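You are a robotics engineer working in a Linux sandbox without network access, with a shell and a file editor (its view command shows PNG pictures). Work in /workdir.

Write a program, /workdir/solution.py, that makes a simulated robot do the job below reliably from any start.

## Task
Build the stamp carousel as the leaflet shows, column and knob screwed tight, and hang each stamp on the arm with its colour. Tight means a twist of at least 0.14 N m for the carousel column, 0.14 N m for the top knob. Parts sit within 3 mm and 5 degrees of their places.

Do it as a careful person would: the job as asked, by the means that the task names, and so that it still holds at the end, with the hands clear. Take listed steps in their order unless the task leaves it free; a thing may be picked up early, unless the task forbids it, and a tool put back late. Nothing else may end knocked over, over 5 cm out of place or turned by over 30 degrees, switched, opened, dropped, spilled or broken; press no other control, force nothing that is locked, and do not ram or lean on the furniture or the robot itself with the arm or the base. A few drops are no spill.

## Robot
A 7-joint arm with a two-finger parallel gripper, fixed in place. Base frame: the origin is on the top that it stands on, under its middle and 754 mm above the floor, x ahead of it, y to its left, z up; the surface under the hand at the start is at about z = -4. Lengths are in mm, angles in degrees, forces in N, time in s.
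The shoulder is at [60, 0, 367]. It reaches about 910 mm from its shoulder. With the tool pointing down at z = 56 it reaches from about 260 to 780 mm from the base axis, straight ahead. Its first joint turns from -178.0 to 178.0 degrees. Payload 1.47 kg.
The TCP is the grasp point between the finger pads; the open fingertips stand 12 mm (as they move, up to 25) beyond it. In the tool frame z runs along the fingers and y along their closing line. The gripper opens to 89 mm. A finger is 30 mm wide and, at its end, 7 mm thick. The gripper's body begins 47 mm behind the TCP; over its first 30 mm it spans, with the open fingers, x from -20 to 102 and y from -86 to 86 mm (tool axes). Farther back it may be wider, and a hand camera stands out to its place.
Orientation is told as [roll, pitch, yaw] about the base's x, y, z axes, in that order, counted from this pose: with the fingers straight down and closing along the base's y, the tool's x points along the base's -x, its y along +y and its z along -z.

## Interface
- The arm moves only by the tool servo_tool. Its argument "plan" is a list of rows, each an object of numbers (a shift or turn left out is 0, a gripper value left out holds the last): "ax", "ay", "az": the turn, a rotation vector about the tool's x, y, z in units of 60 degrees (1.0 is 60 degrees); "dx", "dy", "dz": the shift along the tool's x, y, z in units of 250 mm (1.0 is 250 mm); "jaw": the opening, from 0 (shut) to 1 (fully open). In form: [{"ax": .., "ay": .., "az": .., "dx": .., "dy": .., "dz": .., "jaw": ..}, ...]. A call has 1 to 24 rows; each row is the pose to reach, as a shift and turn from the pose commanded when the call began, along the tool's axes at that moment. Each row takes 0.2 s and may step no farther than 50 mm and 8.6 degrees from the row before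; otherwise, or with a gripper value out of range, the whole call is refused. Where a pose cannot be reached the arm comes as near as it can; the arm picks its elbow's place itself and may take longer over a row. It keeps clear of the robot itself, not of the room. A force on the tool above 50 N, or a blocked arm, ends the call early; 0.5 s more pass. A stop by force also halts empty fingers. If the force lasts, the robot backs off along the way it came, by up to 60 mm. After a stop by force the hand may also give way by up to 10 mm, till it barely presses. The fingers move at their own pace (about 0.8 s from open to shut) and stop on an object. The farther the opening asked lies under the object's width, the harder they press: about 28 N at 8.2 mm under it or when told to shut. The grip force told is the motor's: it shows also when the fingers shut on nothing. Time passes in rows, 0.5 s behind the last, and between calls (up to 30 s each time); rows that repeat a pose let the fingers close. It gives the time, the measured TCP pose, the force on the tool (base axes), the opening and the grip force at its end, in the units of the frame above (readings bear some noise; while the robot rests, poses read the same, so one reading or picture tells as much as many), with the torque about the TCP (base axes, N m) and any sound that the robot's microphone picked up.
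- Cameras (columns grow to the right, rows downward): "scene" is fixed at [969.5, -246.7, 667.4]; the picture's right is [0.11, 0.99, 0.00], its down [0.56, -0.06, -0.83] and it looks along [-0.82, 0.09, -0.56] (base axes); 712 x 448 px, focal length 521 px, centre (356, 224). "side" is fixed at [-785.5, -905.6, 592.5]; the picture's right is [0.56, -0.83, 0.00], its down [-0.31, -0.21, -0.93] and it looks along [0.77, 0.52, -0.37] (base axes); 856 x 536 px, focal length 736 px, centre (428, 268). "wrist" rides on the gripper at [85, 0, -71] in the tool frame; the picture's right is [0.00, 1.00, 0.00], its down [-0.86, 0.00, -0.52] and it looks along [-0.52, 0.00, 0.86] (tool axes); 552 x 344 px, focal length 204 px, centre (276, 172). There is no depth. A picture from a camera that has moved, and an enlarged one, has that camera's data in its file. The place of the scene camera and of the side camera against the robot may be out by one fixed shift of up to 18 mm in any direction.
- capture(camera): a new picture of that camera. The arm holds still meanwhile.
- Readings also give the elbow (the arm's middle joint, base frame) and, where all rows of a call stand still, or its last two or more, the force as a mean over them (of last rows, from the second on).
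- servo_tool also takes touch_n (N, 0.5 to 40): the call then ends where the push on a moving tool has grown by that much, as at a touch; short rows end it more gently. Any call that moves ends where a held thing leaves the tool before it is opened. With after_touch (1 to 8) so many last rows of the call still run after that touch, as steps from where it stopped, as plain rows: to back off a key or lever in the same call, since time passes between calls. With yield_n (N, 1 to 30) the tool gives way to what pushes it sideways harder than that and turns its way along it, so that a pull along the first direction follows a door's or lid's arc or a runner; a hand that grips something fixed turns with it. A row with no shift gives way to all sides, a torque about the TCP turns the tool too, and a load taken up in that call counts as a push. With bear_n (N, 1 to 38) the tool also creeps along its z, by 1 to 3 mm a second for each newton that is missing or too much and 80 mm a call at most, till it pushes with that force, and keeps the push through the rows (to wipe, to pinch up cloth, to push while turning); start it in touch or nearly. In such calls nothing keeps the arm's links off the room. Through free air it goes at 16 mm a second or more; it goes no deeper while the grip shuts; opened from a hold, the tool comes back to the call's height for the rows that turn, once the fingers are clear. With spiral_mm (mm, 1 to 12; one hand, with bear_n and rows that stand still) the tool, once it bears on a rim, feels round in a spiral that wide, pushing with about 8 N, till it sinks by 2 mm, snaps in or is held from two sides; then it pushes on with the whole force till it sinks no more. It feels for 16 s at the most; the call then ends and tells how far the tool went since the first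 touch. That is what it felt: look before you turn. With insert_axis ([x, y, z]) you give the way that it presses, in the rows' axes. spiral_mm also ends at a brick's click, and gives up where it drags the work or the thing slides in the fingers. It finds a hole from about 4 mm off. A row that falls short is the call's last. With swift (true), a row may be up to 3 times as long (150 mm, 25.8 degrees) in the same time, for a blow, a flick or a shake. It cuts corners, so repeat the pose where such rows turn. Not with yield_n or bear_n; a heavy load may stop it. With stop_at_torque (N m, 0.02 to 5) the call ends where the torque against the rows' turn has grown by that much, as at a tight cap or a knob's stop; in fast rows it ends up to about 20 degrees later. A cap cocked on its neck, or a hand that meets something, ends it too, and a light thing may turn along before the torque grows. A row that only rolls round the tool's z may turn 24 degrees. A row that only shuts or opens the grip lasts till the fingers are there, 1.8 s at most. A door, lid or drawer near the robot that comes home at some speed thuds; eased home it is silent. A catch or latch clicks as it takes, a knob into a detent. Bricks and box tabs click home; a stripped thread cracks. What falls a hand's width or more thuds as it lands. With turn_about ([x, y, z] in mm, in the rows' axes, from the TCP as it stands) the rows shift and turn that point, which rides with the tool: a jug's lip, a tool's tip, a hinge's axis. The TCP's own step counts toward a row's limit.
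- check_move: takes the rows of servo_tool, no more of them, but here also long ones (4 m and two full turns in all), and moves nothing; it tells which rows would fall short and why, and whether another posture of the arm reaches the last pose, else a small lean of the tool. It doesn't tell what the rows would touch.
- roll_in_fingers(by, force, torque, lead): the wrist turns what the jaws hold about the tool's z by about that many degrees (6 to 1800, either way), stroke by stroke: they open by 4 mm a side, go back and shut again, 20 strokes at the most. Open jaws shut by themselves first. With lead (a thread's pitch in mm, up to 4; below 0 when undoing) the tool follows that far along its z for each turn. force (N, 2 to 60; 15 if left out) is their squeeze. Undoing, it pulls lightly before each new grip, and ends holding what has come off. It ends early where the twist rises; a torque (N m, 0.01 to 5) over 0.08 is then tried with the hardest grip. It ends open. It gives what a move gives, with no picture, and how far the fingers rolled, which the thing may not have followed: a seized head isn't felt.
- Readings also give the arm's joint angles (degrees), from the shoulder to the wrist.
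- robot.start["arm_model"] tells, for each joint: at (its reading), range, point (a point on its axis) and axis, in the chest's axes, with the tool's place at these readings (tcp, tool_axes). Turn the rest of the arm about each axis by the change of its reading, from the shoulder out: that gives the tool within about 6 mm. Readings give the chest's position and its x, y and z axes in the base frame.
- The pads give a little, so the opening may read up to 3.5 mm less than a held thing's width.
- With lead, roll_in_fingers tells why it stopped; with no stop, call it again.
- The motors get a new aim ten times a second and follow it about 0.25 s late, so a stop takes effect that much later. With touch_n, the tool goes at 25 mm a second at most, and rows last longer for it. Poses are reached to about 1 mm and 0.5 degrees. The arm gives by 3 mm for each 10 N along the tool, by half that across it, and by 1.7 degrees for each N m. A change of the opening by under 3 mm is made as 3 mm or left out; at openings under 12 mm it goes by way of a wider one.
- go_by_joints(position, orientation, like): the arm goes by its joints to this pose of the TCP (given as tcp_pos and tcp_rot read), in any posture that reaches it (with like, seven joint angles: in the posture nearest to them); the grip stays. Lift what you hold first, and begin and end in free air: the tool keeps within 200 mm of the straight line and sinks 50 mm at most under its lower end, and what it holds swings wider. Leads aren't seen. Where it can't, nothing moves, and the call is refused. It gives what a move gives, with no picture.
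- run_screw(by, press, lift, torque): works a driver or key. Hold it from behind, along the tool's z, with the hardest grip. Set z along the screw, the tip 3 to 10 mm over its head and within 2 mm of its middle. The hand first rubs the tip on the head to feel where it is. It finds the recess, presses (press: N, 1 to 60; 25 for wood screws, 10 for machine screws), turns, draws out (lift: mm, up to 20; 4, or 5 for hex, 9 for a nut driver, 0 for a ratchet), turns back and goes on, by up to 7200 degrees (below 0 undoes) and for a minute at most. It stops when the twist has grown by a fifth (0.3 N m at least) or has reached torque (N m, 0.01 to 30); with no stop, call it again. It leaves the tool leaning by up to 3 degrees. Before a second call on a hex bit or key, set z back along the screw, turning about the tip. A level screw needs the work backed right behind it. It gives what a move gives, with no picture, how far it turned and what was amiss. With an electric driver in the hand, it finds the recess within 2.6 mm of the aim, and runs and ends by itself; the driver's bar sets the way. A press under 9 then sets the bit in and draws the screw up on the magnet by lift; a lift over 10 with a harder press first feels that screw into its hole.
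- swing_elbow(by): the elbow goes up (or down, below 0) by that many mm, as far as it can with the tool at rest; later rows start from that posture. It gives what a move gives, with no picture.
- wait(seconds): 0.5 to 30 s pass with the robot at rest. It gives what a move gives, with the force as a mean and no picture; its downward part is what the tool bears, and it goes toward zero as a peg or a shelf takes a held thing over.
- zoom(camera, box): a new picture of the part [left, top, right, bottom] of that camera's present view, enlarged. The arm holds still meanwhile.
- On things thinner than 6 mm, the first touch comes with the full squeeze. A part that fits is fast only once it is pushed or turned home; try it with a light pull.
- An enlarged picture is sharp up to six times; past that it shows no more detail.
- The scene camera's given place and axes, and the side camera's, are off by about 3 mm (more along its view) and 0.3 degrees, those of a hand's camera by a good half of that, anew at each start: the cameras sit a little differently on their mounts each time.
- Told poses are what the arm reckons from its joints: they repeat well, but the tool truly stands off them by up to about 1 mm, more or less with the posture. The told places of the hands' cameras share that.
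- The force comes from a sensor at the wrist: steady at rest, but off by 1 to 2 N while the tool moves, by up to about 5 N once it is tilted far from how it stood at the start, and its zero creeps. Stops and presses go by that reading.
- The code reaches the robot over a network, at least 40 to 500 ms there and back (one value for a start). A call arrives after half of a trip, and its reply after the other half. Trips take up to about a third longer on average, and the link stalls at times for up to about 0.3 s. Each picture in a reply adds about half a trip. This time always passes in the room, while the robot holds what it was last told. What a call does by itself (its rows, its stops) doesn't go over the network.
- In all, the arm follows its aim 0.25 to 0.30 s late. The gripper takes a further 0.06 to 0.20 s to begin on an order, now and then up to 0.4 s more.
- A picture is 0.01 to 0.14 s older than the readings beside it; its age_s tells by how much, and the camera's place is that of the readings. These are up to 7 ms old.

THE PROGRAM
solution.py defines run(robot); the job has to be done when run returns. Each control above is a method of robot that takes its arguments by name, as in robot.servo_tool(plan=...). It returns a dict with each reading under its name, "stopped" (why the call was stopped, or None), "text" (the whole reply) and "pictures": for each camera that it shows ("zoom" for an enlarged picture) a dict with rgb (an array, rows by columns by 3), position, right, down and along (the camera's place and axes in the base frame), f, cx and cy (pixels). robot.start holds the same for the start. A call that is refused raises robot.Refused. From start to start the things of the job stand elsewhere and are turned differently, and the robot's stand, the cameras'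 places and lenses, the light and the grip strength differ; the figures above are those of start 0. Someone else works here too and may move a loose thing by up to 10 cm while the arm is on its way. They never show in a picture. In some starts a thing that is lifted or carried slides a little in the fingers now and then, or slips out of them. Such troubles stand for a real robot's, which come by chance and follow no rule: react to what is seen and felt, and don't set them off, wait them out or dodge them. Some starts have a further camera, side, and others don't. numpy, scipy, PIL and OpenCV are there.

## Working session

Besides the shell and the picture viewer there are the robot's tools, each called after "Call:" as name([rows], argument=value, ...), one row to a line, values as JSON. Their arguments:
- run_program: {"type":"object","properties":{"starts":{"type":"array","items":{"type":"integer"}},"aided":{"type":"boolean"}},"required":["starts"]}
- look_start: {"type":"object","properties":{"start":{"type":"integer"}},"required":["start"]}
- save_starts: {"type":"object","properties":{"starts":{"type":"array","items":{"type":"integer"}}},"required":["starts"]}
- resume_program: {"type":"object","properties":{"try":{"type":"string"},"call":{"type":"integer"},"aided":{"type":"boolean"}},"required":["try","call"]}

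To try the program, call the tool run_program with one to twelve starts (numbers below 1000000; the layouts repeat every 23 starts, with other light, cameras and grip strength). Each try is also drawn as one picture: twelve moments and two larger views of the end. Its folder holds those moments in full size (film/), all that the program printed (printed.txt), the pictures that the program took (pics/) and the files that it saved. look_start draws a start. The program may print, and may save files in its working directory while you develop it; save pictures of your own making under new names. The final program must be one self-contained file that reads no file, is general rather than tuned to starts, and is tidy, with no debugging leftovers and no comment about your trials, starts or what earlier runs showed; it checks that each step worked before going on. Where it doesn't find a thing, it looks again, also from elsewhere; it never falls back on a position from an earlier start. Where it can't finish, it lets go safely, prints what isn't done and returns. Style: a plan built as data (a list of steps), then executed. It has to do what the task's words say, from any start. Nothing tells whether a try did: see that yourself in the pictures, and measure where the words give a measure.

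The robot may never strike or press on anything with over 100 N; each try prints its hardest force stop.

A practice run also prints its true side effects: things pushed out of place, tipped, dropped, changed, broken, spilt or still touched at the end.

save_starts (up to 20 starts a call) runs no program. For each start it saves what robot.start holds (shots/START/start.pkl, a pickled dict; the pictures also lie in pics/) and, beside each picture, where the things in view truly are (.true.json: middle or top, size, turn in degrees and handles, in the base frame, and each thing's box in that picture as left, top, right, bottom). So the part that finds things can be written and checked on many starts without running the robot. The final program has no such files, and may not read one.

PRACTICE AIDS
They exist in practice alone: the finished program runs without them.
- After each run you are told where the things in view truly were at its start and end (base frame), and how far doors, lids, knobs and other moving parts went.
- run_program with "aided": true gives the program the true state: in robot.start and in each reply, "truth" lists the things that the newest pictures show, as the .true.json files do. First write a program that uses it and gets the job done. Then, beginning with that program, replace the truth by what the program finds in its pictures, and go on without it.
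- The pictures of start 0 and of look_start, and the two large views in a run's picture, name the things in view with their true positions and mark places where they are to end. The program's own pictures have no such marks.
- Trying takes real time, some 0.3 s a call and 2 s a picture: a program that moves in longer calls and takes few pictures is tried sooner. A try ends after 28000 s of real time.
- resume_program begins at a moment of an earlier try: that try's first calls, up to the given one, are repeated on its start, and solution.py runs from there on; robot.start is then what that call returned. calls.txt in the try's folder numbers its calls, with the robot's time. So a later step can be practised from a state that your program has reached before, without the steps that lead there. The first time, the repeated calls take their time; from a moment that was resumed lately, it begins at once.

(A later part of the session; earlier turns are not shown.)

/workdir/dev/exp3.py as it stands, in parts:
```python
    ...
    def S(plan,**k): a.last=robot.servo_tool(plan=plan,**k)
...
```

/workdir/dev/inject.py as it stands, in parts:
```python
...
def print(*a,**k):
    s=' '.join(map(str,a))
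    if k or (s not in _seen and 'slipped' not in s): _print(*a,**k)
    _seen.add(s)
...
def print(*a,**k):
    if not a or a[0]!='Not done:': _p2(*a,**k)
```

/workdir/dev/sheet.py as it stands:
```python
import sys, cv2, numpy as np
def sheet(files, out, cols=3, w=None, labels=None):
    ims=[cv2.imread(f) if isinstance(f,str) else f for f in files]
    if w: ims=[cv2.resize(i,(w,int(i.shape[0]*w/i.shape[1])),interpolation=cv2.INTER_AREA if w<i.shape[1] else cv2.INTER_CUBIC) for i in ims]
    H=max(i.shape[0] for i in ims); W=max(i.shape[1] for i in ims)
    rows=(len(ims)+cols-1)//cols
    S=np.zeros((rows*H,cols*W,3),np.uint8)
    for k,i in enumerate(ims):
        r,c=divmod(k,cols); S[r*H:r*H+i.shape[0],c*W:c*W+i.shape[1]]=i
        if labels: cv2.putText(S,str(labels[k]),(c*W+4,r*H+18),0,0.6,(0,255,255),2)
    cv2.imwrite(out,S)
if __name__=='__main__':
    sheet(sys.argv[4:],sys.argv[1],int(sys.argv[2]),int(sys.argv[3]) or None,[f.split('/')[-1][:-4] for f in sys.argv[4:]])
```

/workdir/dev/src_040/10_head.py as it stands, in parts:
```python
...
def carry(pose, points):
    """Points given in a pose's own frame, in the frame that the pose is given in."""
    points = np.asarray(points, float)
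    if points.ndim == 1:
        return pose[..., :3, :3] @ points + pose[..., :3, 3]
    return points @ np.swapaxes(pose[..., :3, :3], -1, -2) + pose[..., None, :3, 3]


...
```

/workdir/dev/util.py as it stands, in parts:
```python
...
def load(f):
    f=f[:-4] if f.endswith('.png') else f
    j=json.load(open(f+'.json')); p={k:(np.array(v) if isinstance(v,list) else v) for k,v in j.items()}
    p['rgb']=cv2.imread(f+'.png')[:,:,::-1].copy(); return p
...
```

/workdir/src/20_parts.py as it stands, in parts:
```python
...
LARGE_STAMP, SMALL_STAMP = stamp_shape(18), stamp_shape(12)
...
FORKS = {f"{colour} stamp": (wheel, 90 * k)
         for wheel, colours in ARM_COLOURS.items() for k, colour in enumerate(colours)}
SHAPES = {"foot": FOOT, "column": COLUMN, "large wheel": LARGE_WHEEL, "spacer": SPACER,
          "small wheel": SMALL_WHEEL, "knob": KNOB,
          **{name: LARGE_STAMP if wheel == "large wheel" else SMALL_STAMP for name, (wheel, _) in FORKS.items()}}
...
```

View /workdir/dev/a.png

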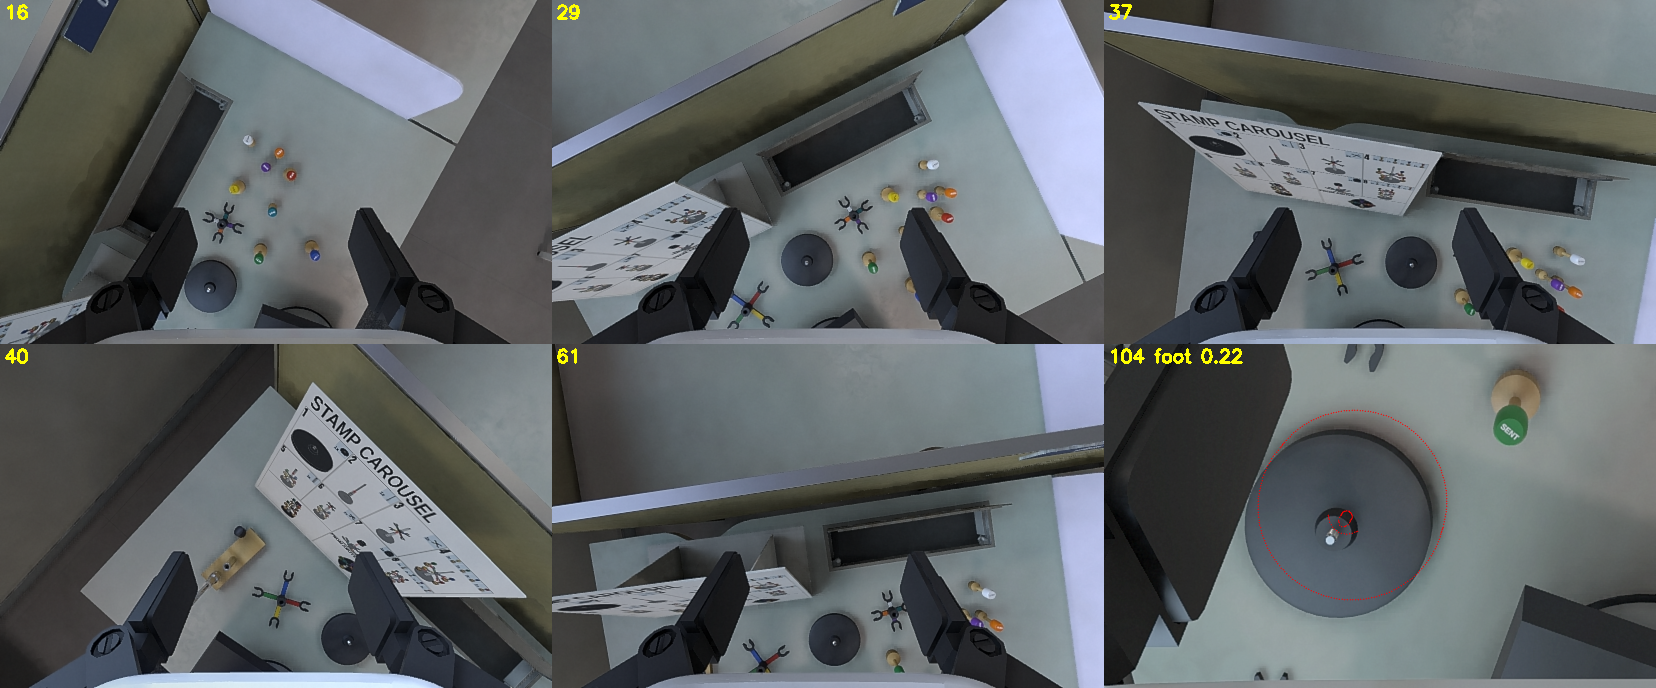

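```bash
cd /workdir; cat src/60_planner.py
```

```text
# ---------------------------------------------------------------- choosing grips and routes

CRUISE = 315.0        # over the desk: the lowest point of hand and load on the way from place to place
LOOKOUT_HEIGHT = 440.0
RISES = (255, 110)    # the same where they leave the vertical over a place
LIFT = 24.0           # by which a part is taken off the desk or its peg
DRAW = 110.0          # by which it is drawn out from under something
LEANS = (0, 10, -10, 20, -20, 30, -30, 35, -35, 40, -40, 45, -45, -50, -55)
ALL_ROUND = spin(np.arange(0, 360, 15))
SWIVELS = (0, 25, -25, 50, -50, 75, -75)
OPENING = 14.0        # how much wider than a part the fingers open
FIRST_TURN = 100.0    # that starts a thread
STROKE = 175.0        # of the wrist between two grips on a thread


def holds_for(shape, lean):
    """Poses of the tool in the frame of the part that it grips, from all round."""
    headings = np.arange(0, 360, 90 if shape.seat else 15)
    shift = shape.grip_shift * np.clip(lean / 35, -1, 1)
    return pose_at(shape.grip_height * UP) @ hand_axes(headings, lean) @ pose_at((-shift, 0, -fingertip(shape.width)))


def holds_for_fallen(shape, pose, leans, at=None, rolls=(0,), headings=(0, 180)):
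    """The same for a part that has fallen over: the fingers' lowest corner reaches under its axis, near the ground.

    They take it at that height on its axis. The hand leans along its heading and rolls across it.
    """
    at = at or shape.handle
    centre = carry(pose, at * UP)
    height = min(centre[2] - carry(pose, shape.cloud)[:, 2].min(), np.interp(at, shape.heights, shape.radii) + 1)
    headings = np.add(bearing(-pose[:3, 2]), headings if tilt_of(pose) < 150 else range(0, 360, 30))
    holds = []
    for heading, lean, roll in grid(headings, leans, rolls):
        frame = pose_at(centre, heading * UP) @ pose_at(turn=(roll, 0, 0))
        width = shape.width_in(inv(pose) @ frame @ FINGERS_DOWN)
        depth = height - max(4.5, 3 + (width / 2 + OPENING) * np.sin(np.radians(abs(roll))))
        corner = np.array([15 * np.clip(lean / 20, -1, 1), 0, fingertip(width)])
        holds.append(inv(pose) @ frame @ pose_at(-depth * UP) @ hand_axes(0, lean) @ pose_at(-corner))
    return np.array(holds)


def holds_by_fork(shape):
    """The same for a wheel that is upside down: by one of its forks, with the hand leaning far out."""
    hands = hand_axes(180, np.arange(-60, -40, 5)) @ pose_at((6 - fingertip(FORK_WIDTH)) * UP)
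    forks = spin(np.arange(0, 360, 90)) @ pose_at((shape.seat + 6, 0, ARM_THICKNESS / 2), (180, 0, 0))
    return (forks[:, None] @ hands).reshape(-1, 4, 4)


def way_in(name):
    """The poses by which a part comes to its place, in the frame of that place."""
    if name in FORKS:
        outside = 21 + SHAPES[name].radius
        return pose_at([(outside, 0, 16), (0, 0, 16), (0, 0, 12)])
    if name in THREAD_LENGTH:
        turns = spin(np.linspace(0, -FIRST_TURN, 4)[[0, 0, 1, 2, 3]])
        return shifted(turns, np.outer(THREAD_LENGTH[name] + np.array([12, 0, 0, 0, 0]), UP))
    return pose_at([(0, 0, COLUMN_TOP - STACK[name] + 10), (0, 0, 0)])


def way_down(grips):
    """The tool's poses by which open fingers come down to these grips."""
    closing = grips[..., :3, 1]
    return np.stack([shifted(grips, 60 * unit(UP - closing * closing[..., 2:])), grips], -3)


def way_up(part, grips):
    """The tool's poses by which a part is lifted; one that lies under the robot's plate is also drawn out."""
    points, aside = part.cloud[:, :2], np.zeros(3)
    depths = np.c_[points - PLATE[0, :2], PLATE[1, :2] - points] + 12
    depths = depths[depths.min(1) > 0].max(0, initial=0)
    aside[depths.argmin() % 2] = depths.min() * np.sign(depths.argmin() - 1.5)
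    return shifted(grips[..., None, :, :], [LIFT * UP, LIFT * UP + aside][:1 + depths.any()])


@dataclass
class Route:
    """The tool's poses from high over a place down to the work and up again."""

    cost: float = np.inf
    hold: np.ndarray = None
    poses: np.ndarray = None
    joints: np.ndarray = None  # at the first pose
    shortcut: tuple = ()       # the tool's poses on a low way that stands in for the first two

    def work_at(self, grip):
        """The poses of the work, moved along with its grip."""
        return shifted(grip, (self.poses[2:-2] - self.poses[3])[:, :3, 3])


def cheapest(routes):
    return min(routes, key=lambda route: route.cost, default=Route())


def cheap(routes):
    """The few routes that are about as good as the best."""
    routes = sorted(routes, key=lambda route: route.cost)
    return [route for route in routes[:4] if route.cost < routes[0].cost + 3]


class Planner:
    def __init__(self, start, scene):
        self.chain, self.scene = Chain(start), scene
        self.axis = self.chain.shoulder * (1, 1, 0)
        self.spots = None  # where a load may be set down
        self.shunned = []  # postures from which the present step has failed
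        plate = np.concatenate([grid(np.linspace(*PLATE[:, 0], across), np.linspace(*PLATE[:, 1], along), PLATE[1:, 2])
                                for across, along in ((5, 70), (60, 5))])
        trunk = self.axis + circle(70, np.arange(110, 440, 20)[:, None], np.arange(0, 360, 15)).reshape(-1, 3)
        self.body = np.r_[plate, trunk]

    def start_afresh(self):
        self.shunned, self.chain.daring = [], 0

    def note_spots(self):
        """The desk is known where the parts stand, and from there toward the foot and the robot."""
        middles = np.array([part.middle for part in self.scene.known()])
        lanes = np.concatenate(np.linspace(middles, self.scene.foot.middle, 6))
        spots = np.r_[middles, np.concatenate(np.linspace(lanes, self.axis, 7)[1:4])]
        self.spots = np.unique((spots * (1, 1, 0) / 30).round() * 30, axis=0)

    def lookout(self, azimuth, radius, lean):
        """A high pose to look from."""
        pose = shifted(hand_axes(azimuth, lean), self.axis + circle(radius, LOOKOUT_HEIGHT, azimuth))
        return self.postures(pose[None, None])[0]

    def lookouts_over(self, point):
        way = (point - self.axis)[:2]
        routes = [self.lookout(np.clip(bearing(way) + aside, -135, 105), np.clip(norm(way), 380, 540), -20)
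                  for aside in (0, 22, -22, 45, -45)]
        return [route for route in routes if np.isfinite(route.cost)]

    def lookouts(self, parts):
        """Where to look for the parts from, and whether to look thoroughly there."""
        for part in parts:
            if part.pose is not None and not part.quality:
                yield from zip(self.lookouts_over(part.middle), (False, True, True))
        for azimuth in range(-105, 71, 35):
            yield self.lookout(azimuth, 430, -30), False
        for azimuth in range(88, -130, -35):
            yield self.lookout(azimuth, 530, -30), True
        for azimuth in range(-130, 106, 39):
            yield self.lookout(azimuth, 380, -12), True

    def postures(self, paths, carousel=None, joints=None):
        """For each path the arm's least awkward way to follow it, starting from joints if they are given."""
        if not len(paths):
            return []
        if joints is None:
            goals = np.repeat(paths, len(SWIVELS), 0)
            first, worst = self.chain.solve(goals[:, 0], swivel=np.tile(SWIVELS, len(paths)))
        else:
            goals, first, worst = paths, np.tile(joints, (len(paths), 1)), np.zeros(len(paths))
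        joints = first.copy()
        for k in range(1, goals.shape[1]):
            left = np.isfinite(worst)
            if left.any():
                joints[left], cost = self.chain.advance(goals[left, k], joints[left])
                worst[left] = np.maximum(worst[left], cost + self.forearm_crowding(joints[left], carousel))
        for joints in self.shunned:
            turned = norm(turn_of(inv(self.chain.forward(joints[None])[0]) @ goals[:, 0]), axis=1)
            worst += 2 * np.all(abs(first - joints)[:, :6] < (20, 20, 20, 20, 30, 30), 1) + 3 * (turned < 20)
        picks = worst.reshape(len(paths), -1).argmin(1) + np.arange(0, len(goals), len(goals) // len(paths))
        return [Route(worst[k], None, goals[k], first[k]) for k in picks]

    def cost_from(self, joints, route):
        """How awkward a route is from another posture than its own."""
        return self.postures(route.poses[None], self.obstacles(())[0], joints)[0].cost

    def obstacles(self, but, ahead=()):
        """Points on all but the parts named: on the carousel, with the parts in ahead on it, and on the rest."""
        carousel, rest = [np.zeros((0, 3))], [self.body]
        for part in self.scene.known():
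            cloud = carry(self.scene.place_of(part.name), part.shape.cloud) if part.name in ahead else part.cloud
            if part.name not in but:
                (carousel if part.mounted or part.name in ("foot", *ahead) else rest).append(cloud)
        return np.concatenate(carousel), np.concatenate(rest)

    @staticmethod
    def clearance(poses, boxes, points, limit=20):
        """For each row of poses how near the boxes that ride on them come to the points."""
        nearest = np.full(len(poses), float(limit))
        low, high = boxes[:, 0].min(0) - limit, boxes[:, 1].max(0) + limit
        for k, row in enumerate(poses):
            swept = carry(row, grid(*np.c_[low, high])).reshape(-1, 3)
            local = carry(inv(row), points[np.all((points > swept.min(0)) & (points < swept.max(0)), 1)])
            local = local[np.all((local > low) & (local < high), -1)][:, None]
            nearest[k] = norm(local - np.clip(local, boxes[:, 0], boxes[:, 1]), axis=-1).min(initial=limit)
        return nearest

    def overreach(self, points):
        """Grows as points lie out over unknown ground, low enough to meet something there."""
        heights, beyond = points[..., 2] - self.scene.level, self.scene.beyond(points)
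        risk = np.maximum((beyond - 15 - 0.15 * heights) / 15, (beyond - 10 - 0.5 * heights) / 5)
        return np.maximum(risk, 0) * (heights < 290)

    def forearm_crowding(self, joints, carousel):
        """Grows as the forearm comes near the carousel or reaches out over unknown ground."""
        elbow, wrist = self.chain.forward(joints)[1][:, 3:5].swapaxes(0, 1)
        room = (length_to_segment(carousel[::4, None], elbow, wrist).min(0, initial=999) - 65) / 30
        overreach = self.overreach(np.linspace(elbow, wrist, 5) - 35 * UP).max(0)
        return np.where(room > 0, 4 * np.clip(1 - room, 0, 1) ** 2 + overreach, np.inf)

    def crowding(self, part, holds, paths, obstacles):
        """The same for the hand and its load, which meets the carousel in the middle of its path."""
        if not len(paths):
            return np.zeros(0)
        steps = np.linspace(0, 1, 7)[1:, None, None]
        tools = (paths[:, :-1, None] + steps * np.diff(paths, axis=1)[:, :, None]).reshape(len(paths), -1, 4, 4)
        loads, shape, (carousel, rest) = tools @ inv(holds)[:, None], part.shape, obstacles
        width = shape.width_in(holds[0])
        boxes = np.r_[hand_boxes(width + OPENING), finger_boxes(width)[::4]]
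        corners = np.concatenate([grid(*box.T) for box in boxes])
        floors, corners = self.scene.level + np.maximum(norm(corners, axis=1) / 10 - 4, 1.5), carry(tools, corners)
        hand = self.clearance(tools, boxes, np.r_[carousel, rest, self.scene.board])
        load = np.minimum(self.clearance(loads, shape.boxes, rest),
                          self.clearance(np.r_["1", loads[:, :6], loads[:, -6:]], shape.boxes, carousel))
        cost = 8 * (1 - hand / 20) ** 4 + 12 * (1 - load / 20) ** 6 + self.overreach(corners).max((1, 2))
        return np.where((hand > 1.5) & np.all(corners[..., 2] > floors, (1, 2)), cost, np.inf)

    def routes(self, part, holds, works, ahead=(), moving=()):
        """A route for each hold, given the tool's poses at the work."""
        obstacles, routes = self.obstacles((part.name, *moving), ahead), [Route() for _ in holds]
        floor = self.scene.level + np.maximum(holds[:, 2, 3], 30)
        for toll, rise in enumerate(RISES):
            above = works[:, [0, -1]].copy()
            above[..., 2, 3] = np.maximum(above[..., 2, 3] + 20, (floor + rise)[:, None])
            outward = (carry(above, (0, 0, -200)) - self.axis) * (1, 1, 0)
            top = shifted(above, unit(outward) * np.clip(norm(outward, axis=-1, keepdims=True), 380, 530) - outward)
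            top[..., 2, 3] = (floor + CRUISE)[:, None]
            paths = np.concatenate([top[:, :1], above[:, :1], works, above[:, 1:], top[:, 1:]], 1)
            left = np.flatnonzero((tilt_of(works[:, 0]) > 110) & [route.cost > 4 for route in routes])
            costs = self.crowding(part, holds[left], paths[left], obstacles) + 1.5 * toll
            left, costs = left[np.isfinite(costs)], costs[np.isfinite(costs)]
            for k, cost, route in zip(left, costs, self.postures(paths[left], obstacles[0])):
                routes[k] = cheapest([routes[k], Route(route.cost + cost, holds[k], route.poses, route.joints)])
        return routes

    def to_grip(self, part, holds, ahead=()):
        grips = part.pose @ holds
        return self.routes(part, holds, np.concatenate([way_down(grips), way_up(part, grips)], 1), ahead)

    def to_draw_out(self, part, holds):
        """Routes on which the fingers come in and go out low, under what is over the part."""
        grips = part.pose @ holds
        back = -DRAW * unit(grips[:, :3, 2] * (1, 1, 0))
        works = [shifted(grips, shift) for shift in (back + 15 * UP, 0 * UP, 8 * UP, back + 15 * UP)]
        return self.routes(part, holds, np.stack(works, 1))

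    def to_place(self, part, holds, ahead=()):
        return self.routes(part, holds, self.scene.place_of(part.name) @ way_in(part.name) @ holds[:, None], ahead)

    def low_way(self, part, hold, start, end, points):
        """The tool's poses from start to over end, bowed away from the robot and no higher than the points require."""
        way, floor = between(start, end, np.linspace(0, 1, 7)), self.scene.level + hold[2, 3]
        outward = (way[:, :3, 3] - self.axis) * (1, 1, 0)
        radii = norm(outward, axis=1, keepdims=True)
        way = shifted(way, unit(outward) * np.maximum(np.linspace(*radii[[0, -1]].clip(max=300), 7) - radii, 0))
        height = np.clip(start[2, 3], floor + LIFT, floor + RISES[0])
        for pose, onward in itertools.pairwise(way):
            leg = between(pose, onward, np.linspace(0, 1, 5))[None]
            for height in np.arange(height, floor + RISES[0] + 35, 35):
                leg[..., 2, 3] = height
                if (self.clearance(leg @ inv(hold), part.shape.boxes, points) > 15
                        and self.clearance(leg, hand_boxes(part.shape.width), points) > 12):
                    break
            pose[2, 3] = height
        way[-1, 2, 3] = max(height, end[2, 3])
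        return way

    def with_shortcuts(self, part, leads, routes, joints=None):
        """The routes with shortcuts that go on from the tool's ways in leads."""
        if not routes:
            return []
        carousel, rest = self.obstacles([part.name])
        points = np.r_[carousel, rest, self.scene.board]
        holds, works = np.array([route.hold for route in routes]), np.array([route.poses[2:] for route in routes])
        ways = np.array([self.low_way(part, *ends, points) for ends in zip(holds, leads[:, -1], works[:, 0])])
        costs = self.crowding(part, holds, ways, (carousel[:0], points))
        costs += (ways - leads[:, -1:])[..., 2, 3].mean(1) / 60
        arms = self.postures(np.concatenate([leads, ways, works], 1), carousel, joints)
        return [Route(route.cost + arm.cost + cost, route.hold, route.poses, arm.joints, (*way,))
                if cost < 10 and np.isfinite(arm.cost) else Route()
                for route, way, cost, arm in zip(routes, ways, costs, arms)]

    def to_deliver(self, part, hold):
        """The routes by which a part in the fingers goes to its place; a round one may arrive turned any way."""
        turns = ALL_ROUND[:1] if part.shape.seat else ALL_ROUND
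        return self.to_place(part, turns @ hold) if part.shape.by_handle(hold) else []

    def to_carry(self, part, hold, tool, joints):
        """The best of them that has a shortcut from this pose and posture."""
        routes = cheap(self.to_deliver(part, hold))
        return cheapest(self.with_shortcuts(part, np.tile(tool, (len(routes), 1, 1, 1)), routes, joints))

    def to_fetch_for_shortcut(self, part, route):
        """Of the grips with the lean of a route, the one from which the part has the best shortcut."""
        holds = ALL_ROUND[::6 if part.shape.seat else 1] @ route.hold
        takes, places = self.to_grip(part, holds), self.to_place(part, holds)
        pairs = zip(takes, places) if part.shape.seat else itertools.product(takes, cheap(places))
        pairs = [(take, place) for take, place in pairs if take.cost + place.cost < route.cost + 3]
        leads = np.array([take.poses[:-2] for take, _ in pairs])
        onward = self.with_shortcuts(part, leads, [place for _, place in pairs])
        best = cheapest(Route(take.cost + way.cost, take.hold, take.poses, way.joints)
                        for (take, _), way in zip(pairs, onward))
        return best if np.isfinite(best.cost) else route

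    def over_leans(self, part, routes_for):
        """The best of the routes that holds of any lean have, upright ones first."""
        best = Route()
        for lean in LEANS:
            toll = abs(lean) / 12
            if best.cost < toll + 2.5:
                break
            route = cheapest(routes_for(holds_for(part.shape, lean)))
            route.cost += toll
            best = cheapest([best, route])
        return best

    def to_take(self, part):
        """The best route to a grip that brings a part to its place, or else nearer to that."""
        if tilt_of(part.pose) < 60:
            if part.shape.seat:
                self.choose_yaw()
            route = self.to_fetch(part)
            return self.to_fetch_for_shortcut(part, route) if np.isfinite(route.cost) else self.to_shift(part)
        if part.shape.seat:
            return cheapest(self.to_grip(part, holds_by_fork(part.shape)))
        if part.shape is SPACER:
            ends = part.pose, SPACER.end_for_end(part.pose)
            part.pose = min(ends, key=lambda pose: self.to_pick_up(replace(part, pose=pose)).cost)
        return self.to_pick_up(part)

    def to_pick_up(self, part):
        """The best route to a fallen part: from beyond its handle, so that it can be stood up, or else any way."""
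        shape, best = part.shape, Route()
        styles = ({}, {"at": 8, "rolls": span(shape.radius, shape.radius)},
                  {"rolls": (-shape.width / 2, shape.width / 2)}, {"at": shape.height / 2, "headings": (90, 270)})
        styles = styles[:1 if tilt_of(part.pose) > 150 else 3 + (shape.height < FULL_GAP)]
        ways = (self.to_grip, span(55, 5)), (self.to_draw_out, (-69, -60, -50, 50))
        for toll, ((routes_for, leans), style) in enumerate(itertools.product(ways, styles)):
            holds = holds_for_fallen(shape, part.pose, leans, **style)
            for route, slant in zip(routes_for(part, holds), tilt_of(holds @ FINGERS_DOWN)):
                route.cost += toll + (np.clip(slant, 45, 75) if shape.by_handle(holds[0]) else 75) / 3
                best = cheapest([best, route])
            if best.cost < 30:
                break
        return best

    def to_set_down(self, part, hold):
        """The best route to put a load on a free place of the desk: upright, or else ready to be stood up.

        A wheel that hangs by one fork is stood on the opposite one, leaning so that it settles right side up.
        """
        shape, around = part.shape, np.concatenate([*self.obstacles([part.name]), self.scene.board])
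        spots = self.spots[norm(self.spots - self.axis, axis=1) > 220]
        room = norm((spots[:, None] - around)[..., :2], axis=2).min(1)
        spots = spots[np.argsort(-room)[:np.clip(np.sum(room > shape.radius + 15), 1, 24):2]] + self.scene.level * UP
        options = [(np.eye(4), [hold])]
        if shape.tilts:
            lying = shape.stances([min(shape.tilts, key=lambda tilt: abs(tilt - 90))])[0]
            options += [(lying, [spin(-bearing(hold[:3, 2])) @ hold, holds_for_fallen(shape, lying, [-42])[0]])]
        elif not shape.by_handle(hold):
            edge = np.array([shape.seat + max(FORK)[0], 0, 0])
            options = [(pose_at(-edge, (0, -72, 0)) @ pose_at(edge, -bearing(hold[:3, 3]) * UP), [hold])]
        for stance, holds in options:
            rests = shifted(spin(np.arange(0, 360, 20)) @ stance, spots[:, None]).reshape(-1, 4, 4)
            rests = rests[self.clearance(rests[:, None], shape.boxes, around) > 10]
            visits = [self.routes(part, np.tile(hold, (len(rests), 1, 1)), way_down(rests @ hold)) for hold in holds]
            costs = np.sum([[route.cost for route in routes] for routes in visits], 0)
            if np.isfinite(costs).any():
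                return visits[0][costs.argmin()]
        return Route()

    def to_fetch(self, part, ahead=()):
        """The best route to a grip with which the part also goes to its place."""
        def routes_for(holds):
            onward = np.array([route.cost for route in self.to_place(part, holds, ahead)])
            if np.isinf(onward.min()):
                return [Route()]
            routes = self.to_grip(part, holds, ahead)
            for route, cost in zip(routes, onward):
                route.cost += cost if part.shape.seat else onward.min()
            return routes
        return self.over_leans(part, routes_for)

    def to_shift(self, part):
        """The best route to any grip on a part; a hanging stamp is taken above its fork."""
        rise = STAMP_HANGS_AT + 7 - part.shape.grip_height if part.mounted else 0
        return self.over_leans(part, lambda holds: self.to_grip(part, raised(ALL_ROUND @ holds[0], rise)))

    def to_turn(self, part):
        """The best route to turn a part on its thread, at a height that suits the whole thread."""
        holds = holds_for(part.shape, 0)
        if part.shape is COLUMN:
            holds[:, 2, 3] = COLUMN.height + THREAD_LENGTH["column"] + 2 - PALM
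        else:
            holds = raised(holds, -2)
        grips = self.scene.place_of(part.name) @ holds
        strokes = grips[:, None] @ spin(np.linspace(0, STROKE, 7)[1:])
        return cheapest(self.routes(part, holds, np.concatenate([way_down(grips), strokes], 1)))

    def to_push_round(self, wheel, angle):
        """The best route to turn a wheel with the open fingers astride one of its forks."""
        stamps = [name for name in FORKS if FORKS[name][0] == wheel.name]
        stamp, axis = self.scene.parts[stamps[0]], self.scene.foot.pose
        play = np.degrees((wheel.shape.width + OPENING - FORK_WIDTH) / 2 / (wheel.shape.seat + 2))
        turns = axis @ spin(np.linspace(0, angle + np.copysign(play, angle), 7)[1:]) @ inv(axis)
        places = np.array([self.scene.place_of(name) for name in stamps])

        def routes_for(holds):
            holds = np.tile(raised(holds[::len(holds) // 2], -7), (len(places), 1, 1))
            grips = np.repeat(places, 2, 0) @ holds
            works = np.concatenate([way_down(grips), turns @ grips[:, None]], 1)
            return self.routes(stamp, holds, works, moving=(wheel.name, *stamps))
        return self.over_leans(stamp, routes_for)

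    def best_turn(self, name, route_for, enough):
        """How far a wheel on the column has to turn for a route to be easy enough."""
        scene, costs, yaw = self.scene, {}, self.scene.yaws[name]
        for angle in (0, 45, -45, -90, 90):
            toll = 1 + self.to_push_round(scene.parts[name], angle).cost / 4 if angle else 0
            scene.set_yaw(name, yaw + angle)
            costs[angle] = toll + route_for().cost
            scene.set_yaw(name, yaw)
            if costs[angle] < enough:
                break
        return min(costs, key=costs.get)

    def turn_to_hang(self, stamp):
        """The turn that brings a stamp's fork within reach."""
        return self.best_turn(FORKS[stamp.name][0], lambda: self.over_leans(stamp, partial(self.to_place, stamp)), 7)

    def turn_to_free(self, part):
        """The turn of the large wheel that makes room over a part that has fallen beside the foot."""
        if not self.scene.parts["large wheel"].mounted or norm((part.middle - self.scene.foot.middle)[:2]) > 115:
            return 0
        return self.best_turn("large wheel", lambda: self.to_take(part), 40)

    def choose_yaw(self):
        """Turns the places of the loose wheels by the quarter turns that make them easiest to bring there.

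        No arm of the large wheel is to point at the robot, and the small wheel had best lie as the large one does.
        """
        scene, costs = self.scene, {}
        loose = [wheel for wheel in ARM_COLOURS if not scene.parts[wheel].mounted]
        bound = "large wheel" not in loose
        yaw = scene.yaws["large wheel"] if bound else bearing(scene.foot.middle - self.axis) + 45
        for turn in (0, 90, -90, 180):
            scene.yaws.update(dict.fromkeys(loose, yaw + turn))
            now, *later = (self.to_fetch(scene.parts[wheel], ORDER[:ORDER.index(wheel)]).cost for wheel in loose)
            costs[yaw + turn] = bound * abs(turn) / 10 + now + min(sum(later), 20)
        scene.yaws.update(dict.fromkeys(loose, min(costs, key=costs.get)))
        P('YAW', {round(k): round(v) if v < 999 else v for k, v in costs.items()})  #DEV
```

```bash
cd /workdir; cat src/30_robot.py; cat dev/p12.py; cat runs/042_start222/printed.txt | cut -c1-150
```

```text
# ---------------------------------------------------------------- the robot

FULL_GAP = 89.0
PALM = 46.0  # behind the TCP
GIVE = np.array([0.15, 0.15, 0.3])  # of the arm with the fingers down, in mm for each newton
FINGERS_DOWN = pose_at(turn=(180, 0, 0))  # with the camera toward +x
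ZERO_ORIENTATION = np.diag([-1.0, 1.0, -1.0])
PLATE = np.array([(-142, -135, 50), (142, 218, 102)], float)  # lower and upper corner of the arm's base plate
POLE = np.array([-100.0, 170.0])
CAMERA_BOX = np.array([(77, -18, -99), (110, 18, -66)])


def fingertip(gap):
    """How far the fingertips stand beyond the TCP at this opening."""
    return 25 - (gap - 14) ** 2 / 433


def hand_axes(heading, lean):
    """Fingers down with the camera toward the heading; the hand leans toward the camera by lean."""
    return spin(heading) @ pose_at(turn=np.multiply.outer(lean, (0, 1, 0))) @ FINGERS_DOWN


def finger_boxes(gap):
    """Lower and upper corners of boxes that hold the fingers and the palm."""
    half, tip = gap / 2, fingertip(gap)
    finger = np.array([[(-16, half, tip - 40), (16, half + 7, tip)],
                       [(-9, half, tip - 45), (9, half + 14, tip - 7)],
                       [(-16, half, -PALM), (16, half + 20, tip - 35)],
                       [(-7, half, -65 - 0.3 * gap), (7, 55 + 0.36 * gap, tip - 47)]])
    return np.concatenate([finger, np.sort(finger * (1, -1, 1), axis=1), [[(-25, -51, -83), (25, 51, -PALM)]]])


def hand_boxes(gap):
    """The same for the whole hand with its camera and the wrist."""
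    return np.concatenate([finger_boxes(gap),
                           [[(-37, -51, -150), (37, 51, -83)], [(-48, -55, -290), (48, 55, -150)],
                            [(-55, -19, -125), (-28, 19, -83)], [(30, -8, -125), (85, 8, -88)], CAMERA_BOX]])


class OpenFingers:
    """The edges of the fully open fingers that the hand camera sees against the background."""

    middle, height, seat = np.zeros(3), 35, 0
    EDGES = np.array([[(-11, 44.4, 12.3), (11, 44.4, 12.3)], [(-14.5, 44.4, -22), (-14.5, 44.4, 9)],
                      [(16, 51.4, -6), (16, 51.4, 8)]])

    def outline(self, eye, pitch):
        start, end = np.r_[self.EDGES, self.EDGES * (1, -1, 1)].swapaxes(0, 1)
        points = start + np.multiply.outer(shares(40, pitch), end - start)
        return points.reshape(-1, 3), np.tile(unit(end - start), (len(points), 1))


def length_to_segment(points, a, b):
    share = np.clip(np.sum((points - a) * (b - a), -1) / np.sum((b - a) ** 2 + 1e-9, -1), 0, 1)
    return norm(points - a - share[..., None] * (b - a), axis=-1)


class Chain:
    """The arm's kinematics, for many postures at once."""

    def __init__(self, start):
        model = start["arm_model"]
        chest = np.array(start["chest position"])
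        self.rest, self.limits = np.array(model["at"]), np.array(model["range"])
        self.points, self.axes = model["point"] + chest, unit(np.array(model["axis"]))
        self.tool = pose_at(model["tcp"] + chest, turn_of(np.array(model["tool_axes"]).T))
        self.shoulder = self.points[0]
        self.daring = 0  # how far postures may cut into the margins that are kept round the robot's body

    def forward(self, joints):
        """Tool poses, and a point and the axis of each joint."""
        link, points, axes = np.eye(4), [], []
        for point, axis, angle in zip(self.points, self.axes, (joints - self.rest).T):
            link = link @ pose_at(point, np.outer(angle, axis)) @ pose_at(-point)
            points.append(carry(link, point))
            axes.append(link[:, :3, :3] @ axis)
        return link @ self.tool, np.stack(points, 1), np.stack(axes, 1)

    def solve(self, goals, joints=None, swivel=None):
        """Postures for the goals, and how awkward each one is.

        They are those nearest to joints, or else those with the third joint at swivel.
        """
        rounds, stages, free = 14, 11, np.ones((len(goals), 7, 1), bool)
        if joints is None:
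            rounds, stages, outward = 35, 1, bearing(goals[:, :3, 3] - self.shoulder)
            joints = np.tile([0.0, -10, 0, 130, 0, 55, 0], (len(goals), 1))
            joints[:, 0], joints[:, 6] = outward, wrapped(outward - yaw_of(goals @ FINGERS_DOWN))
        for left in range(rounds, -1, -1):
            tools, points, axes = self.forward(joints)
            miss = np.c_[(goals - tools)[:, :3, 3] / 5, turn_of(goals @ inv(tools))] / max(1, stages + left - rounds)
            sweep = np.radians(np.cross(axes, tools[:, None, :3, 3] - points)) / 5
            transposed = np.concatenate([sweep, axes], 2) * free
            jacobian = transposed.swapaxes(1, 2)
            wish = np.zeros(joints.shape + (1,))
            if swivel is not None and left > 4:
                wish[:, 2, 0], wish[:, 4, 0] = 0.5 * (swivel - joints[:, 2]), -0.2 * joints[:, 4]
            gain = np.linalg.solve(jacobian @ transposed + 1e-3 * np.eye(6), miss[..., None] - jacobian @ wish)
            step = (wish + transposed @ gain)[..., 0]
            joints = joints + step * 15 / np.maximum(15, abs(step).max(1, keepdims=True))
            folded = joints[:, 3] > self.limits[3, 1] - 2
            joints[folded, 3], free[folded, 3] = self.limits[3, 1] - 2, False
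        return joints, np.where(norm(miss, axis=1) < 0.2, self.awkwardness(joints), np.inf)

    def advance(self, goals, joints):
        """The same for an arm that moves on from joints: it holds its elbow back where that would hit."""
        onward, costs = self.solve(goals, joints)
        stuck = np.isinf(costs)
        if stuck.any():
            onward[stuck], costs[stuck] = self.solve(goals[stuck], joints[stuck], joints[stuck, 2])
        swing = abs(onward - joints)[:, 2]
        return onward, costs + 2 * stuck + np.maximum(swing - 25, 0) / 8

    def awkwardness(self, joints):
        """Grows as a posture nears a joint's end, full stretch or the robot's own body."""
        tools, points, axes = self.forward(joints)
        elbow, wrist, flange = points[:, 3], points[:, 4], points[:, 6]
        elbow_housing = elbow + 30 * (unit(wrist - elbow) - axes[:, 3])
        housing = self.shoulder, self.shoulder + 90 * axes[:, 1]
        play = np.minimum(joints - self.limits[:, 0], self.limits[:, 1] - joints)
        slack = np.c_[(play - (5, 3, 5, 0, 5, 5, 8)) / (25, 20, 25, 8, 90, 25, 35),
                      (646 - norm(wrist - self.shoulder, axis=1)) / 25]
        room = np.c_[(length_to_segment(wrist, *housing) - 132) / 30,
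                     (length_to_segment(flange, *housing) - 135) / 30,
                     (length_to_segment(carry(tools, CAMERA_BOX.mean(0)), *housing) - 90) / 40,
                     (length_to_segment(POLE, self.shoulder[:2], elbow_housing[:, :2]) - 112) / 50,
                     (elbow[:, 2] - 280) / 100,
                     (wrist[:, 2] - 118) / 30]
        twist = (abs(joints[:, 2]) + abs(joints[:, 4])) / 60 + abs(joints[:, 6]) / 200
        cost = 4 * np.sum(np.maximum(1 - np.c_[slack, room], 0) ** 2, 1) + twist
        return np.where((slack.min(1) > 0) & (room.min(1) > -self.daring), cost, np.inf)


class Arm:
    """Moves the robot and keeps its latest readings."""

    def __init__(self, robot):
        self.robot, self.reading = robot, robot.start
        self.aim = self.pose  # the pose last commanded, from which the next rows count
        self.hitch = None     # why the last move ended early

    @property
    def pose(self):
        turn = Rotation.from_euler("xyz", self.reading["tcp_rot"], degrees=True).as_matrix()
        return pose_at(self.reading["tcp_pos"], turn_of(turn @ ZERO_ORIENTATION))

    @property
    def joints(self):
        return np.array(self.reading["joint angles"])

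    @property
    def gap(self):
        return self.reading["finger_gap"]

    @property
    def force(self):
        return np.array(self.reading.get("mean force", self.reading["force"]))

    @property
    def twist(self):
        """The torque that works against a clockwise turn about the vertical."""
        return self.reading["ft_torque"][2]

    @property
    def on_aim(self):
        distance, angle = apart(self.pose, self.aim)
        return distance < 2.5 + 0.8 * norm(self.force) and angle < 1.5 + 0.2 * norm(self.force)

    @staticmethod
    def rows(steps):
        rows = np.c_[steps[:, :3, 3] / 250, unwound_turns(steps) / 60].tolist()
        return [dict(zip(("dx", "dy", "dz", "ax", "ay", "az"), row)) for row in rows]

    def servo(self, steps, **options):
        """Goes through poses given in the frame of the aim; tells whether it got to the last."""
        self.reading = self.robot.servo_tool(plan=self.rows(steps), **options)
        self.aim, self.hitch = self.aim @ steps[-1], self.reading["stopped"]
        if not self.hitch and "out of reach" in self.reading["text"]:
            self.hitch = "the arm fell short of its goal"
        if self.hitch:
            self.aim = self.pose
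            return False
        if not self.on_aim:
            self.rest()
        if norm(self.force) < 2:
            self.aim = between(self.aim, self.pose, 0.35 if self.on_aim else 0.7)
        return True

    def follow(self, path, pace=45, turn_pace=8, **options):
        """Goes straight from pose to pose, so many mm and degrees a row; tells whether it got there."""
        poses = []
        for a, b in itertools.pairwise([self.aim, *path]):
            distance, angle = apart(a, b)
            count = int(max(distance / pace, angle / turn_pace)) + 1
            poses += list(between(a, b, np.arange(1, count + 1) / count))
        while poses:
            steps = inv(self.aim) @ np.array(poses[:24])
            fits = norm(np.diff(unwound_turns(steps), axis=0, prepend=0), axis=1) < turn_pace + 0.5
            steps = steps[np.logical_and.accumulate(fits)]
            if not self.servo(steps, **options):
                return False
            del poses[:len(steps)]
        return True

    def can_follow(self, path):
        return "fall short" not in self.robot.check_move(plan=self.rows(inv(self.aim) @ path))["text"]

    def take_posture(self, goal, joints):
        angles = Rotation.from_matrix(goal[:3, :3] @ ZERO_ORIENTATION).as_euler("xyz", degrees=True)
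        try:
            self.reading = self.robot.go_by_joints(position=goal[:3, 3].tolist(), orientation=angles.tolist(),
                                                   like=joints.tolist())
        except self.robot.Refused:
            self.hitch = None
            return False
        self.aim, self.hitch = self.pose, self.reading["stopped"]
        return not self.hitch

    def set_gap(self, gap):
        self.reading = self.robot.servo_tool(plan=[{"jaw": float(min(1, gap / FULL_GAP))}])

    def roll(self, angle, turn_pace=23, lead=0, **options):
        """Turns clockwise about the tool's own axis; tells whether it turned all the way."""
        angles = np.outer(np.linspace(0, angle, 3)[1:], UP)
        return self.follow(self.aim @ pose_at(angles * lead / 360, angles), turn_pace=turn_pace, **options)

    def bear(self, force):
        """Springs the arm against what the hand touches until that pushes back with this force, or yields."""
        start = self.pose
        for _ in range(5):
            excess = self.force - force
            if norm(excess) < 3 or apart(start, self.pose)[0] > 2:
                return
            self.follow([shifted(self.aim, GIVE * np.clip(excess, -12, 12))], pace=2)

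    def feel_down(self):
        """Feels round on a rim until the load sinks over it, and pushes on downward."""
        self.reading = self.robot.servo_tool(plan=[{}, {}], bear_n=5, spiral_mm=3,
                                             insert_axis=(-self.aim[2, :3]).tolist())
        P('FEEL', self.reading['stopped'], self.reading.get('the tool went since the first touch'))  #DEV
        self.aim = self.pose

    def rest(self):
        self.reading = self.robot.wait(seconds=0.5)


from p6 import *
import pickle
run='035_start172'
F=[f for f in pickle.load(open(f'/workdir/runs/{run}/fits.pkl','rb')) if f[1]=='spacer' and f[0]>484 and f[10]>.7]
sc,pl=restore(run,8); p=sc.parts['spacer']; p.pose=F[-1][9]; print(p.middle,bearing(p.pose[:3,2]),sc.foot.middle,sc.yaws)
for n,po in F[-1][7]: sc.parts[n].pose=po
shape=p.shape
for pose in (p.pose,SPACER.end_for_end(p.pose)):
    p.pose=pose
    styles = ({}, {"at": 8, "rolls": span(shape.radius, shape.radius)},{"rolls": (-shape.width / 2, shape.width / 2)}, {"at": shape.height / 2, "headings": (90, 270)})
    for (rf,leans),style in itertools.product(((pl.to_grip, span(55, 5)), (pl.to_draw_out, (-69, -60, -50, 50))),styles):
        H=holds_for_fallen(shape,pose,leans,**style)
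        print(rf.__name__,list(style),[(lean_of(pose@r.hold),round(r.cost)) for r in rf(p,H) if r.cost<99][:12])
hang the green stamp - the green stamp slipped out of the fingers
hang the green stamp - there is no free way within the arm's reach
hang the green stamp - there is no free way within the arm's reach
hang the green stamp - there is no free way within the arm's reach
hang the green stamp - there is no free way within the arm's reach
hang the green stamp - there is no free way within the arm's reach
hang the green stamp - there is no free way within the arm's reach
hang the green stamp - there is no free way within the arm's reach
hang the green stamp - there is no free way within the arm's reach
Stopped: there is no free way within the arm's reach.
Not done: hang the green stamp; hang the blue stamp; hang the red stamp; slide on the spacer; slide on the small wheel; screw on the knob; tighten the
```

```bash
cd /workdir; ./tb 042_start222 6 26 1 110; tail -5 runs/042_start222/log.txt | cut -c1-150
```

```text
#233 [506.4,-377.8,65.2] F [0.2,-0.1,0.4] gap 37.7 [-38,44,-2,100,3,36,108] {'touch_n': 6} 
fit #234 Lstamp q 0.99 [505.4 -378.7 -4.1] tilt 0.1 yaw 0.1 
#235 [506.2,-377.8,64.8] F [0.21,-0.01,0.53] gap 22.8 [-38,44,-2,100,3,36,108] 
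#236 [506.1,-377.1,89.3] F [0.0,-0.3,-0.2] gap 22.8 [-40,41,-1,100,1,39,109] 
carry cost 6.0 h 92
#238 [470.6,-201.3,161.7] F [0.0,-0.4,0.6] gap 0.0 [-29,13,3,131,-1,36,107] STOP row 14: the held thing left t
TROUBLE the green stamp slipped out of the fingers
STEP hang green stamp
#239 [462.5,-344.0,382.4] F [-0.1,-0.3,0.5] gap 0.0 [-35,10,-6,96,1,74,109] 
#240 [462.6,-344.2,381.9] F [-0.01,-0.1,0.55] gap 88.8 [-35,10,-6,96,1,74,109] 
#241 go_by t 383.8 [470.8,-201.2,440.7] F [0.0,-0.6,1.0] gap 88.8 [-25,-20,-1,125,0,55,0] 
examine Lstamp [407. -211. -2.] 20
fit #244 Lstamp q 0.32 [392.8 -205.4 -0.6] tilt 0.0 yaw -0.0 
fit #244 Lstamp q 0.88 [437.3 -221.2 15.4] tilt 97.4 yaw 166.0 
ENTER True ['green stamp']
route green stamp cost inf
TROUBLE there is no free way within the arm's reach
STEP hang green stamp
route green stamp cost inf
TROUBLE there is no free way within the arm's reach
STEP hang green stamp
route green stamp cost inf
TROUBLE there is no free way within the arm's reach
STEP hang green stamp
route green stamp cost inf
TROUBLE there is no free way within the arm's reach
STEP hang green stamp
route green stamp cost inf
TROUBLE there is no free way within the arm's reach
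STEP hang green stamp
route green stamp cost inf
TROUBLE there is no free way within the arm's reach
STEP hang green stamp
 621 STEP hang green stamp
 630   route green stamp cost inf
 630 TROUBLE there is no free way within the arm's reach
 630 STEP take hand away
 630 END cpu 113.470452848
```

```bash
cd /workdir/dev; python show.py 042_start222 243 244
```

```text
(no output)
```

View /workdir/dev/a.png

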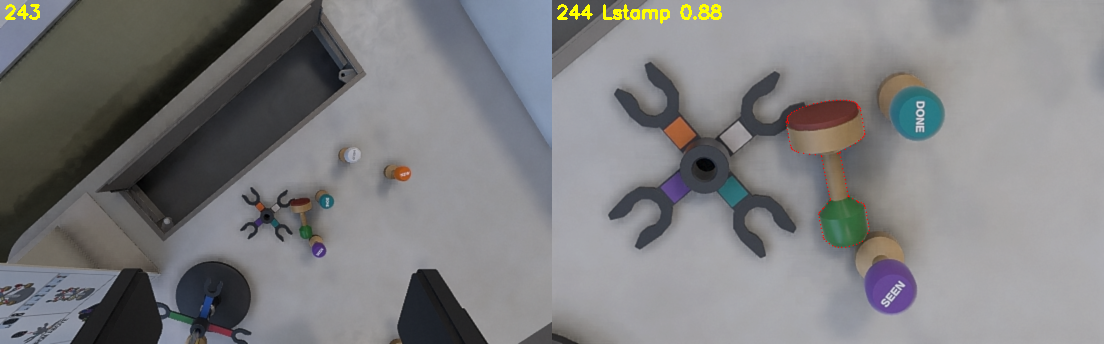

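```bash
cd /workdir/dev; cat > p13.py <<'E'
from v import *
import collections
bad=collections.defaultdict(list); good=collections.defaultdict(list)
for run in sorted(glob.glob('/workdir/runs/0[34]*')):
    try: S=pickle.load(open(run+'/s1.pkl','rb')); F=pickle.load(open(run+'/fits.pkl','rb')); open(run+'/s0.pkl')
    except Exception: continue
    best={}
    for f in F:
        if f[0]>S['n'] or f[1]=='fingers': continue
        names=[n for n in SHAPES if {'Lstamp':LARGE_STAMP,'Sstamp':SMALL_STAMP,**SHAPES}[f[1]] is SHAPES[n]]
        d={n:norm((carry(S['parts'][n][0],SHAPES[n].middle)-carry(f[9],SHAPES[n].middle))[:2]) for n in names}
        n=min(d,key=d.get)
        if d[n]>25: bad[f[1]].append((round(float(f[10]),2),run[14:]))
        else: best[n]=max(best.get(n,0),f[10])
    for n,q in best.items(): good[n if n not in FORKS else 'stamp'].append(round(float(q),2))
for k in bad: print('bad',k,len(bad[k]),sorted(bad[k])[::-1][:5])
for k in good: print('good',k,len(good[k]),sorted(good[k])[:8])
E
python p13.py; cd ..; grep -n -E "PULL|HOLD|TROUBLE|fit.*foot" runs/042_start224/log.txt | head -20 | sed -E 's/  */ /g' | cut -c1-130; ./tb 042_start224 16 2 1 120
```

```text
bad Sstamp 420 [(0.75, '034_start152'), (0.73, '036_start204'), (0.72, '030_start112'), (0.7, '036_start204'), (0.69, '040_start213')]
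bad Lstamp 415 [(0.71, '040_start217'), (0.68, '040_start217'), (0.68, '034_start154'), (0.67, '033_start139'), (0.66, '033_start141')]
bad large wheel 669 [(0.46, '040_start217'), (0.41, '042_start220'), (0.41, '030_start112'), (0.4, '042_start227'), (0.4, '033_start139')]
bad small wheel 652 [(0.51, '040_start215'), (0.5, '031_start132'), (0.49, '031_start140'), (0.49, '030_start111'), (0.48, '042_start227')]
bad knob 1758 [(0.77, '035_start154'), (0.72, '036_start210'), (0.72, '036_start200'), (0.69, '040_start200'), (0.69, '034_start152')]
bad column 287 [(0.64, '031_start138'), (0.61, '031_start138'), (0.59, '030_start119'), (0.55, '040_start216'), (0.54, '031_start138')]
bad foot 37 [(0.21, '040_start212'), (0.21, '030_start109'), (0.2, '040_start212'), (0.2, '031_start132'), (0.2, '030_start120')]
bad spacer 63 [(0.75, '031_start130'), (0.71, '031_start130'), (0.56, '031_start130'), (0.5, '030_start120'), (0.47, '040_start214')]
good foot 69 [0.8, 0.81, 0.82, 0.82, 0.83, 0.83, 0.85, 0.85]
good stamp 552 [0.75, 0.76, 0.78, 0.78, 0.78, 0.78, 0.78, 0.78]
good small wheel 69 [0.84, 0.86, 0.88, 0.88, 0.88, 0.89, 0.89, 0.89]
good large wheel 69 [0.83, 0.84, 0.87, 0.87, 0.87, 0.88, 0.88, 0.89]
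good column 69 [0.7, 0.72, 0.73, 0.74, 0.74, 0.75, 0.76, 0.77]
good spacer 69 [0.76, 0.77, 0.77, 0.78, 0.78, 0.79, 0.79, 0.79]
good knob 69 [0.78, 0.79, 0.8, 0.81, 0.81, 0.82, 0.82, 0.82]
9: 5 fit #6 foot q 0.13 [ 154.3 -643.5 -4.7] tilt 0.0 yaw 0.0 
72: 51 fit #24 foot q 0.95 [ 226.8 -222.1 -8.2] tilt 0.2 yaw 0.0 
172: 172 fit #71 foot q 0.86 [ 224.7 -222.7 -9.2] tilt 0.1 yaw 0.0 
178: 183 HOLD column [-0.31 0.02 -0.9 ] turn [-0.04 0. 0.04] q 0.80 
179: 184 fit #78 foot q 1.00 [ 225.3 -222.5 -9.1] tilt 0.0 yaw -0.0 
188: 195 PULL 0.15999999999999992 height 4.197517195754612
189: 195 TROUBLE the thread of the column has not caught
194: 206 fit #90 foot q 1.00 [ 224.8 -222.5 -9. ] tilt 0.1 yaw 0.0 
201: 217 HOLD column [-0.49 -0.02 0.22] turn [0.06 0.2 0.01] q 0.74 
202: 219 fit #98 foot q 1.00 [ 225. -222.9 -9. ] tilt 0.0 yaw 0.0 
211: 231 PULL 0.42999999999999994 height 6.1864268721615545
212: 231 TROUBLE the thread of the column has not caught
217: 240 fit #110 foot q 1.00 [ 225.7 -221.8 -8.8] tilt 0.1 yaw -0.0 
224: 251 HOLD column [ 1.04 0.03 -0.77] turn [-0.01 -1.04 -0.03] q 0.89 
225: 252 fit #118 foot q 1.00 [ 225.5 -222.3 -8.8] tilt 0.1 yaw -0.0 
234: 264 PULL 7.569999999999999 height 3.0226959257787733
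244: 272 fit #133 foot q 1.00 [ 225.2 -221.8 -8.8] tilt 0.1 yaw 0.0 
330: 404 HOLD large wheel [-0.89 0.01 0.15] turn [-0.09 -0.67 0.07] q 0.89 
331: 405 fit #217 foot q 1.00 [ 225.9 -223.9 -8.6] tilt 0.0 yaw -0.0 
367: 473 HOLD yellow stamp [ 0.4 -0.03 -0.4 ] turn [ 0.51 -0.48 -0.01] q 0.95 
fit #72 Lstamp q 0.92 [27.4 -254.9 -9.9] tilt 0.2 yaw 2.1 
fit #73 Sstamp q 0.93 [130. -336.6 -11.9] tilt 0.1 yaw 0.1 
fit #74 column q 0.88 [320.5 -116.4 60.6] tilt 0.1 yaw 5.0 
#76 [227.0,-222.0,218.0] F [0.2,0.0,-1.1] gap 10.1 [-13,-38,-43,162,-32,52,-14] 
fit #77 column q 0.80 [227.9 -221.2 28.1] tilt 0.3 yaw -0.1 
HOLD column [-0.31 0.02 -0.9 ] turn [-0.04 0. 0.04] q 0.80 
fit #78 foot q 1.00 [225.3 -222.5 -9.1] tilt 0.0 yaw -0.0 
#79 [226.2,-222.5,216.9] F [0.6,0.2,-1.2] gap 10.1 [-13,-38,-43,162,-32,52,-14] 
#80 wait t 107.6 [226.2,-222.4,216.9] F [0.49,0.18,-1.11] gap 10.1 [-13,-38,-43,162,-32,52,-14] 
#81 [226.2,-222.3,207.5] F [0.2,0.4,0.5] gap 10.1 [-13,-36,-44,163,-32,50,-14] {'touch_n': 3} STOP row 13: touch
#82 [226.4,-222.6,207.5] F [0.0,0.5,2.9] gap 10.1 [-13,-36,-44,163,-32,50,-14] 
#83 [225.1,-222.6,205.5] F [0.2,0.1,-1.1] gap 10.1 [-32,-30,-24,164,-17,44,74] 
#84 [224.8,-222.6,209.2] F [0.1,0.2,-1.3] gap 10.1 [-32,-30,-24,164,-17,45,74] 
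#85 wait t 118.7 [224.7,-222.6,209.1] F [0.1,0.06,-1.27] gap 10.1 [-32,-30,-24,164,-17,45,74] 
#86 [225.1,-222.6,205.2] F [0.0,0.2,-1.1] gap 10.1 [-32,-30,-24,164,-17,44,74] 
PULL 0.15999999999999992 height 4.197517195754612
TROUBLE the thread of the column has not caught
STEP screw on column
#87 [286.7,-303.7,497.6] F [0.4,0.2,-1.3] gap 10.1 [-5,-24,-37,106,-14,93,-25] 
```

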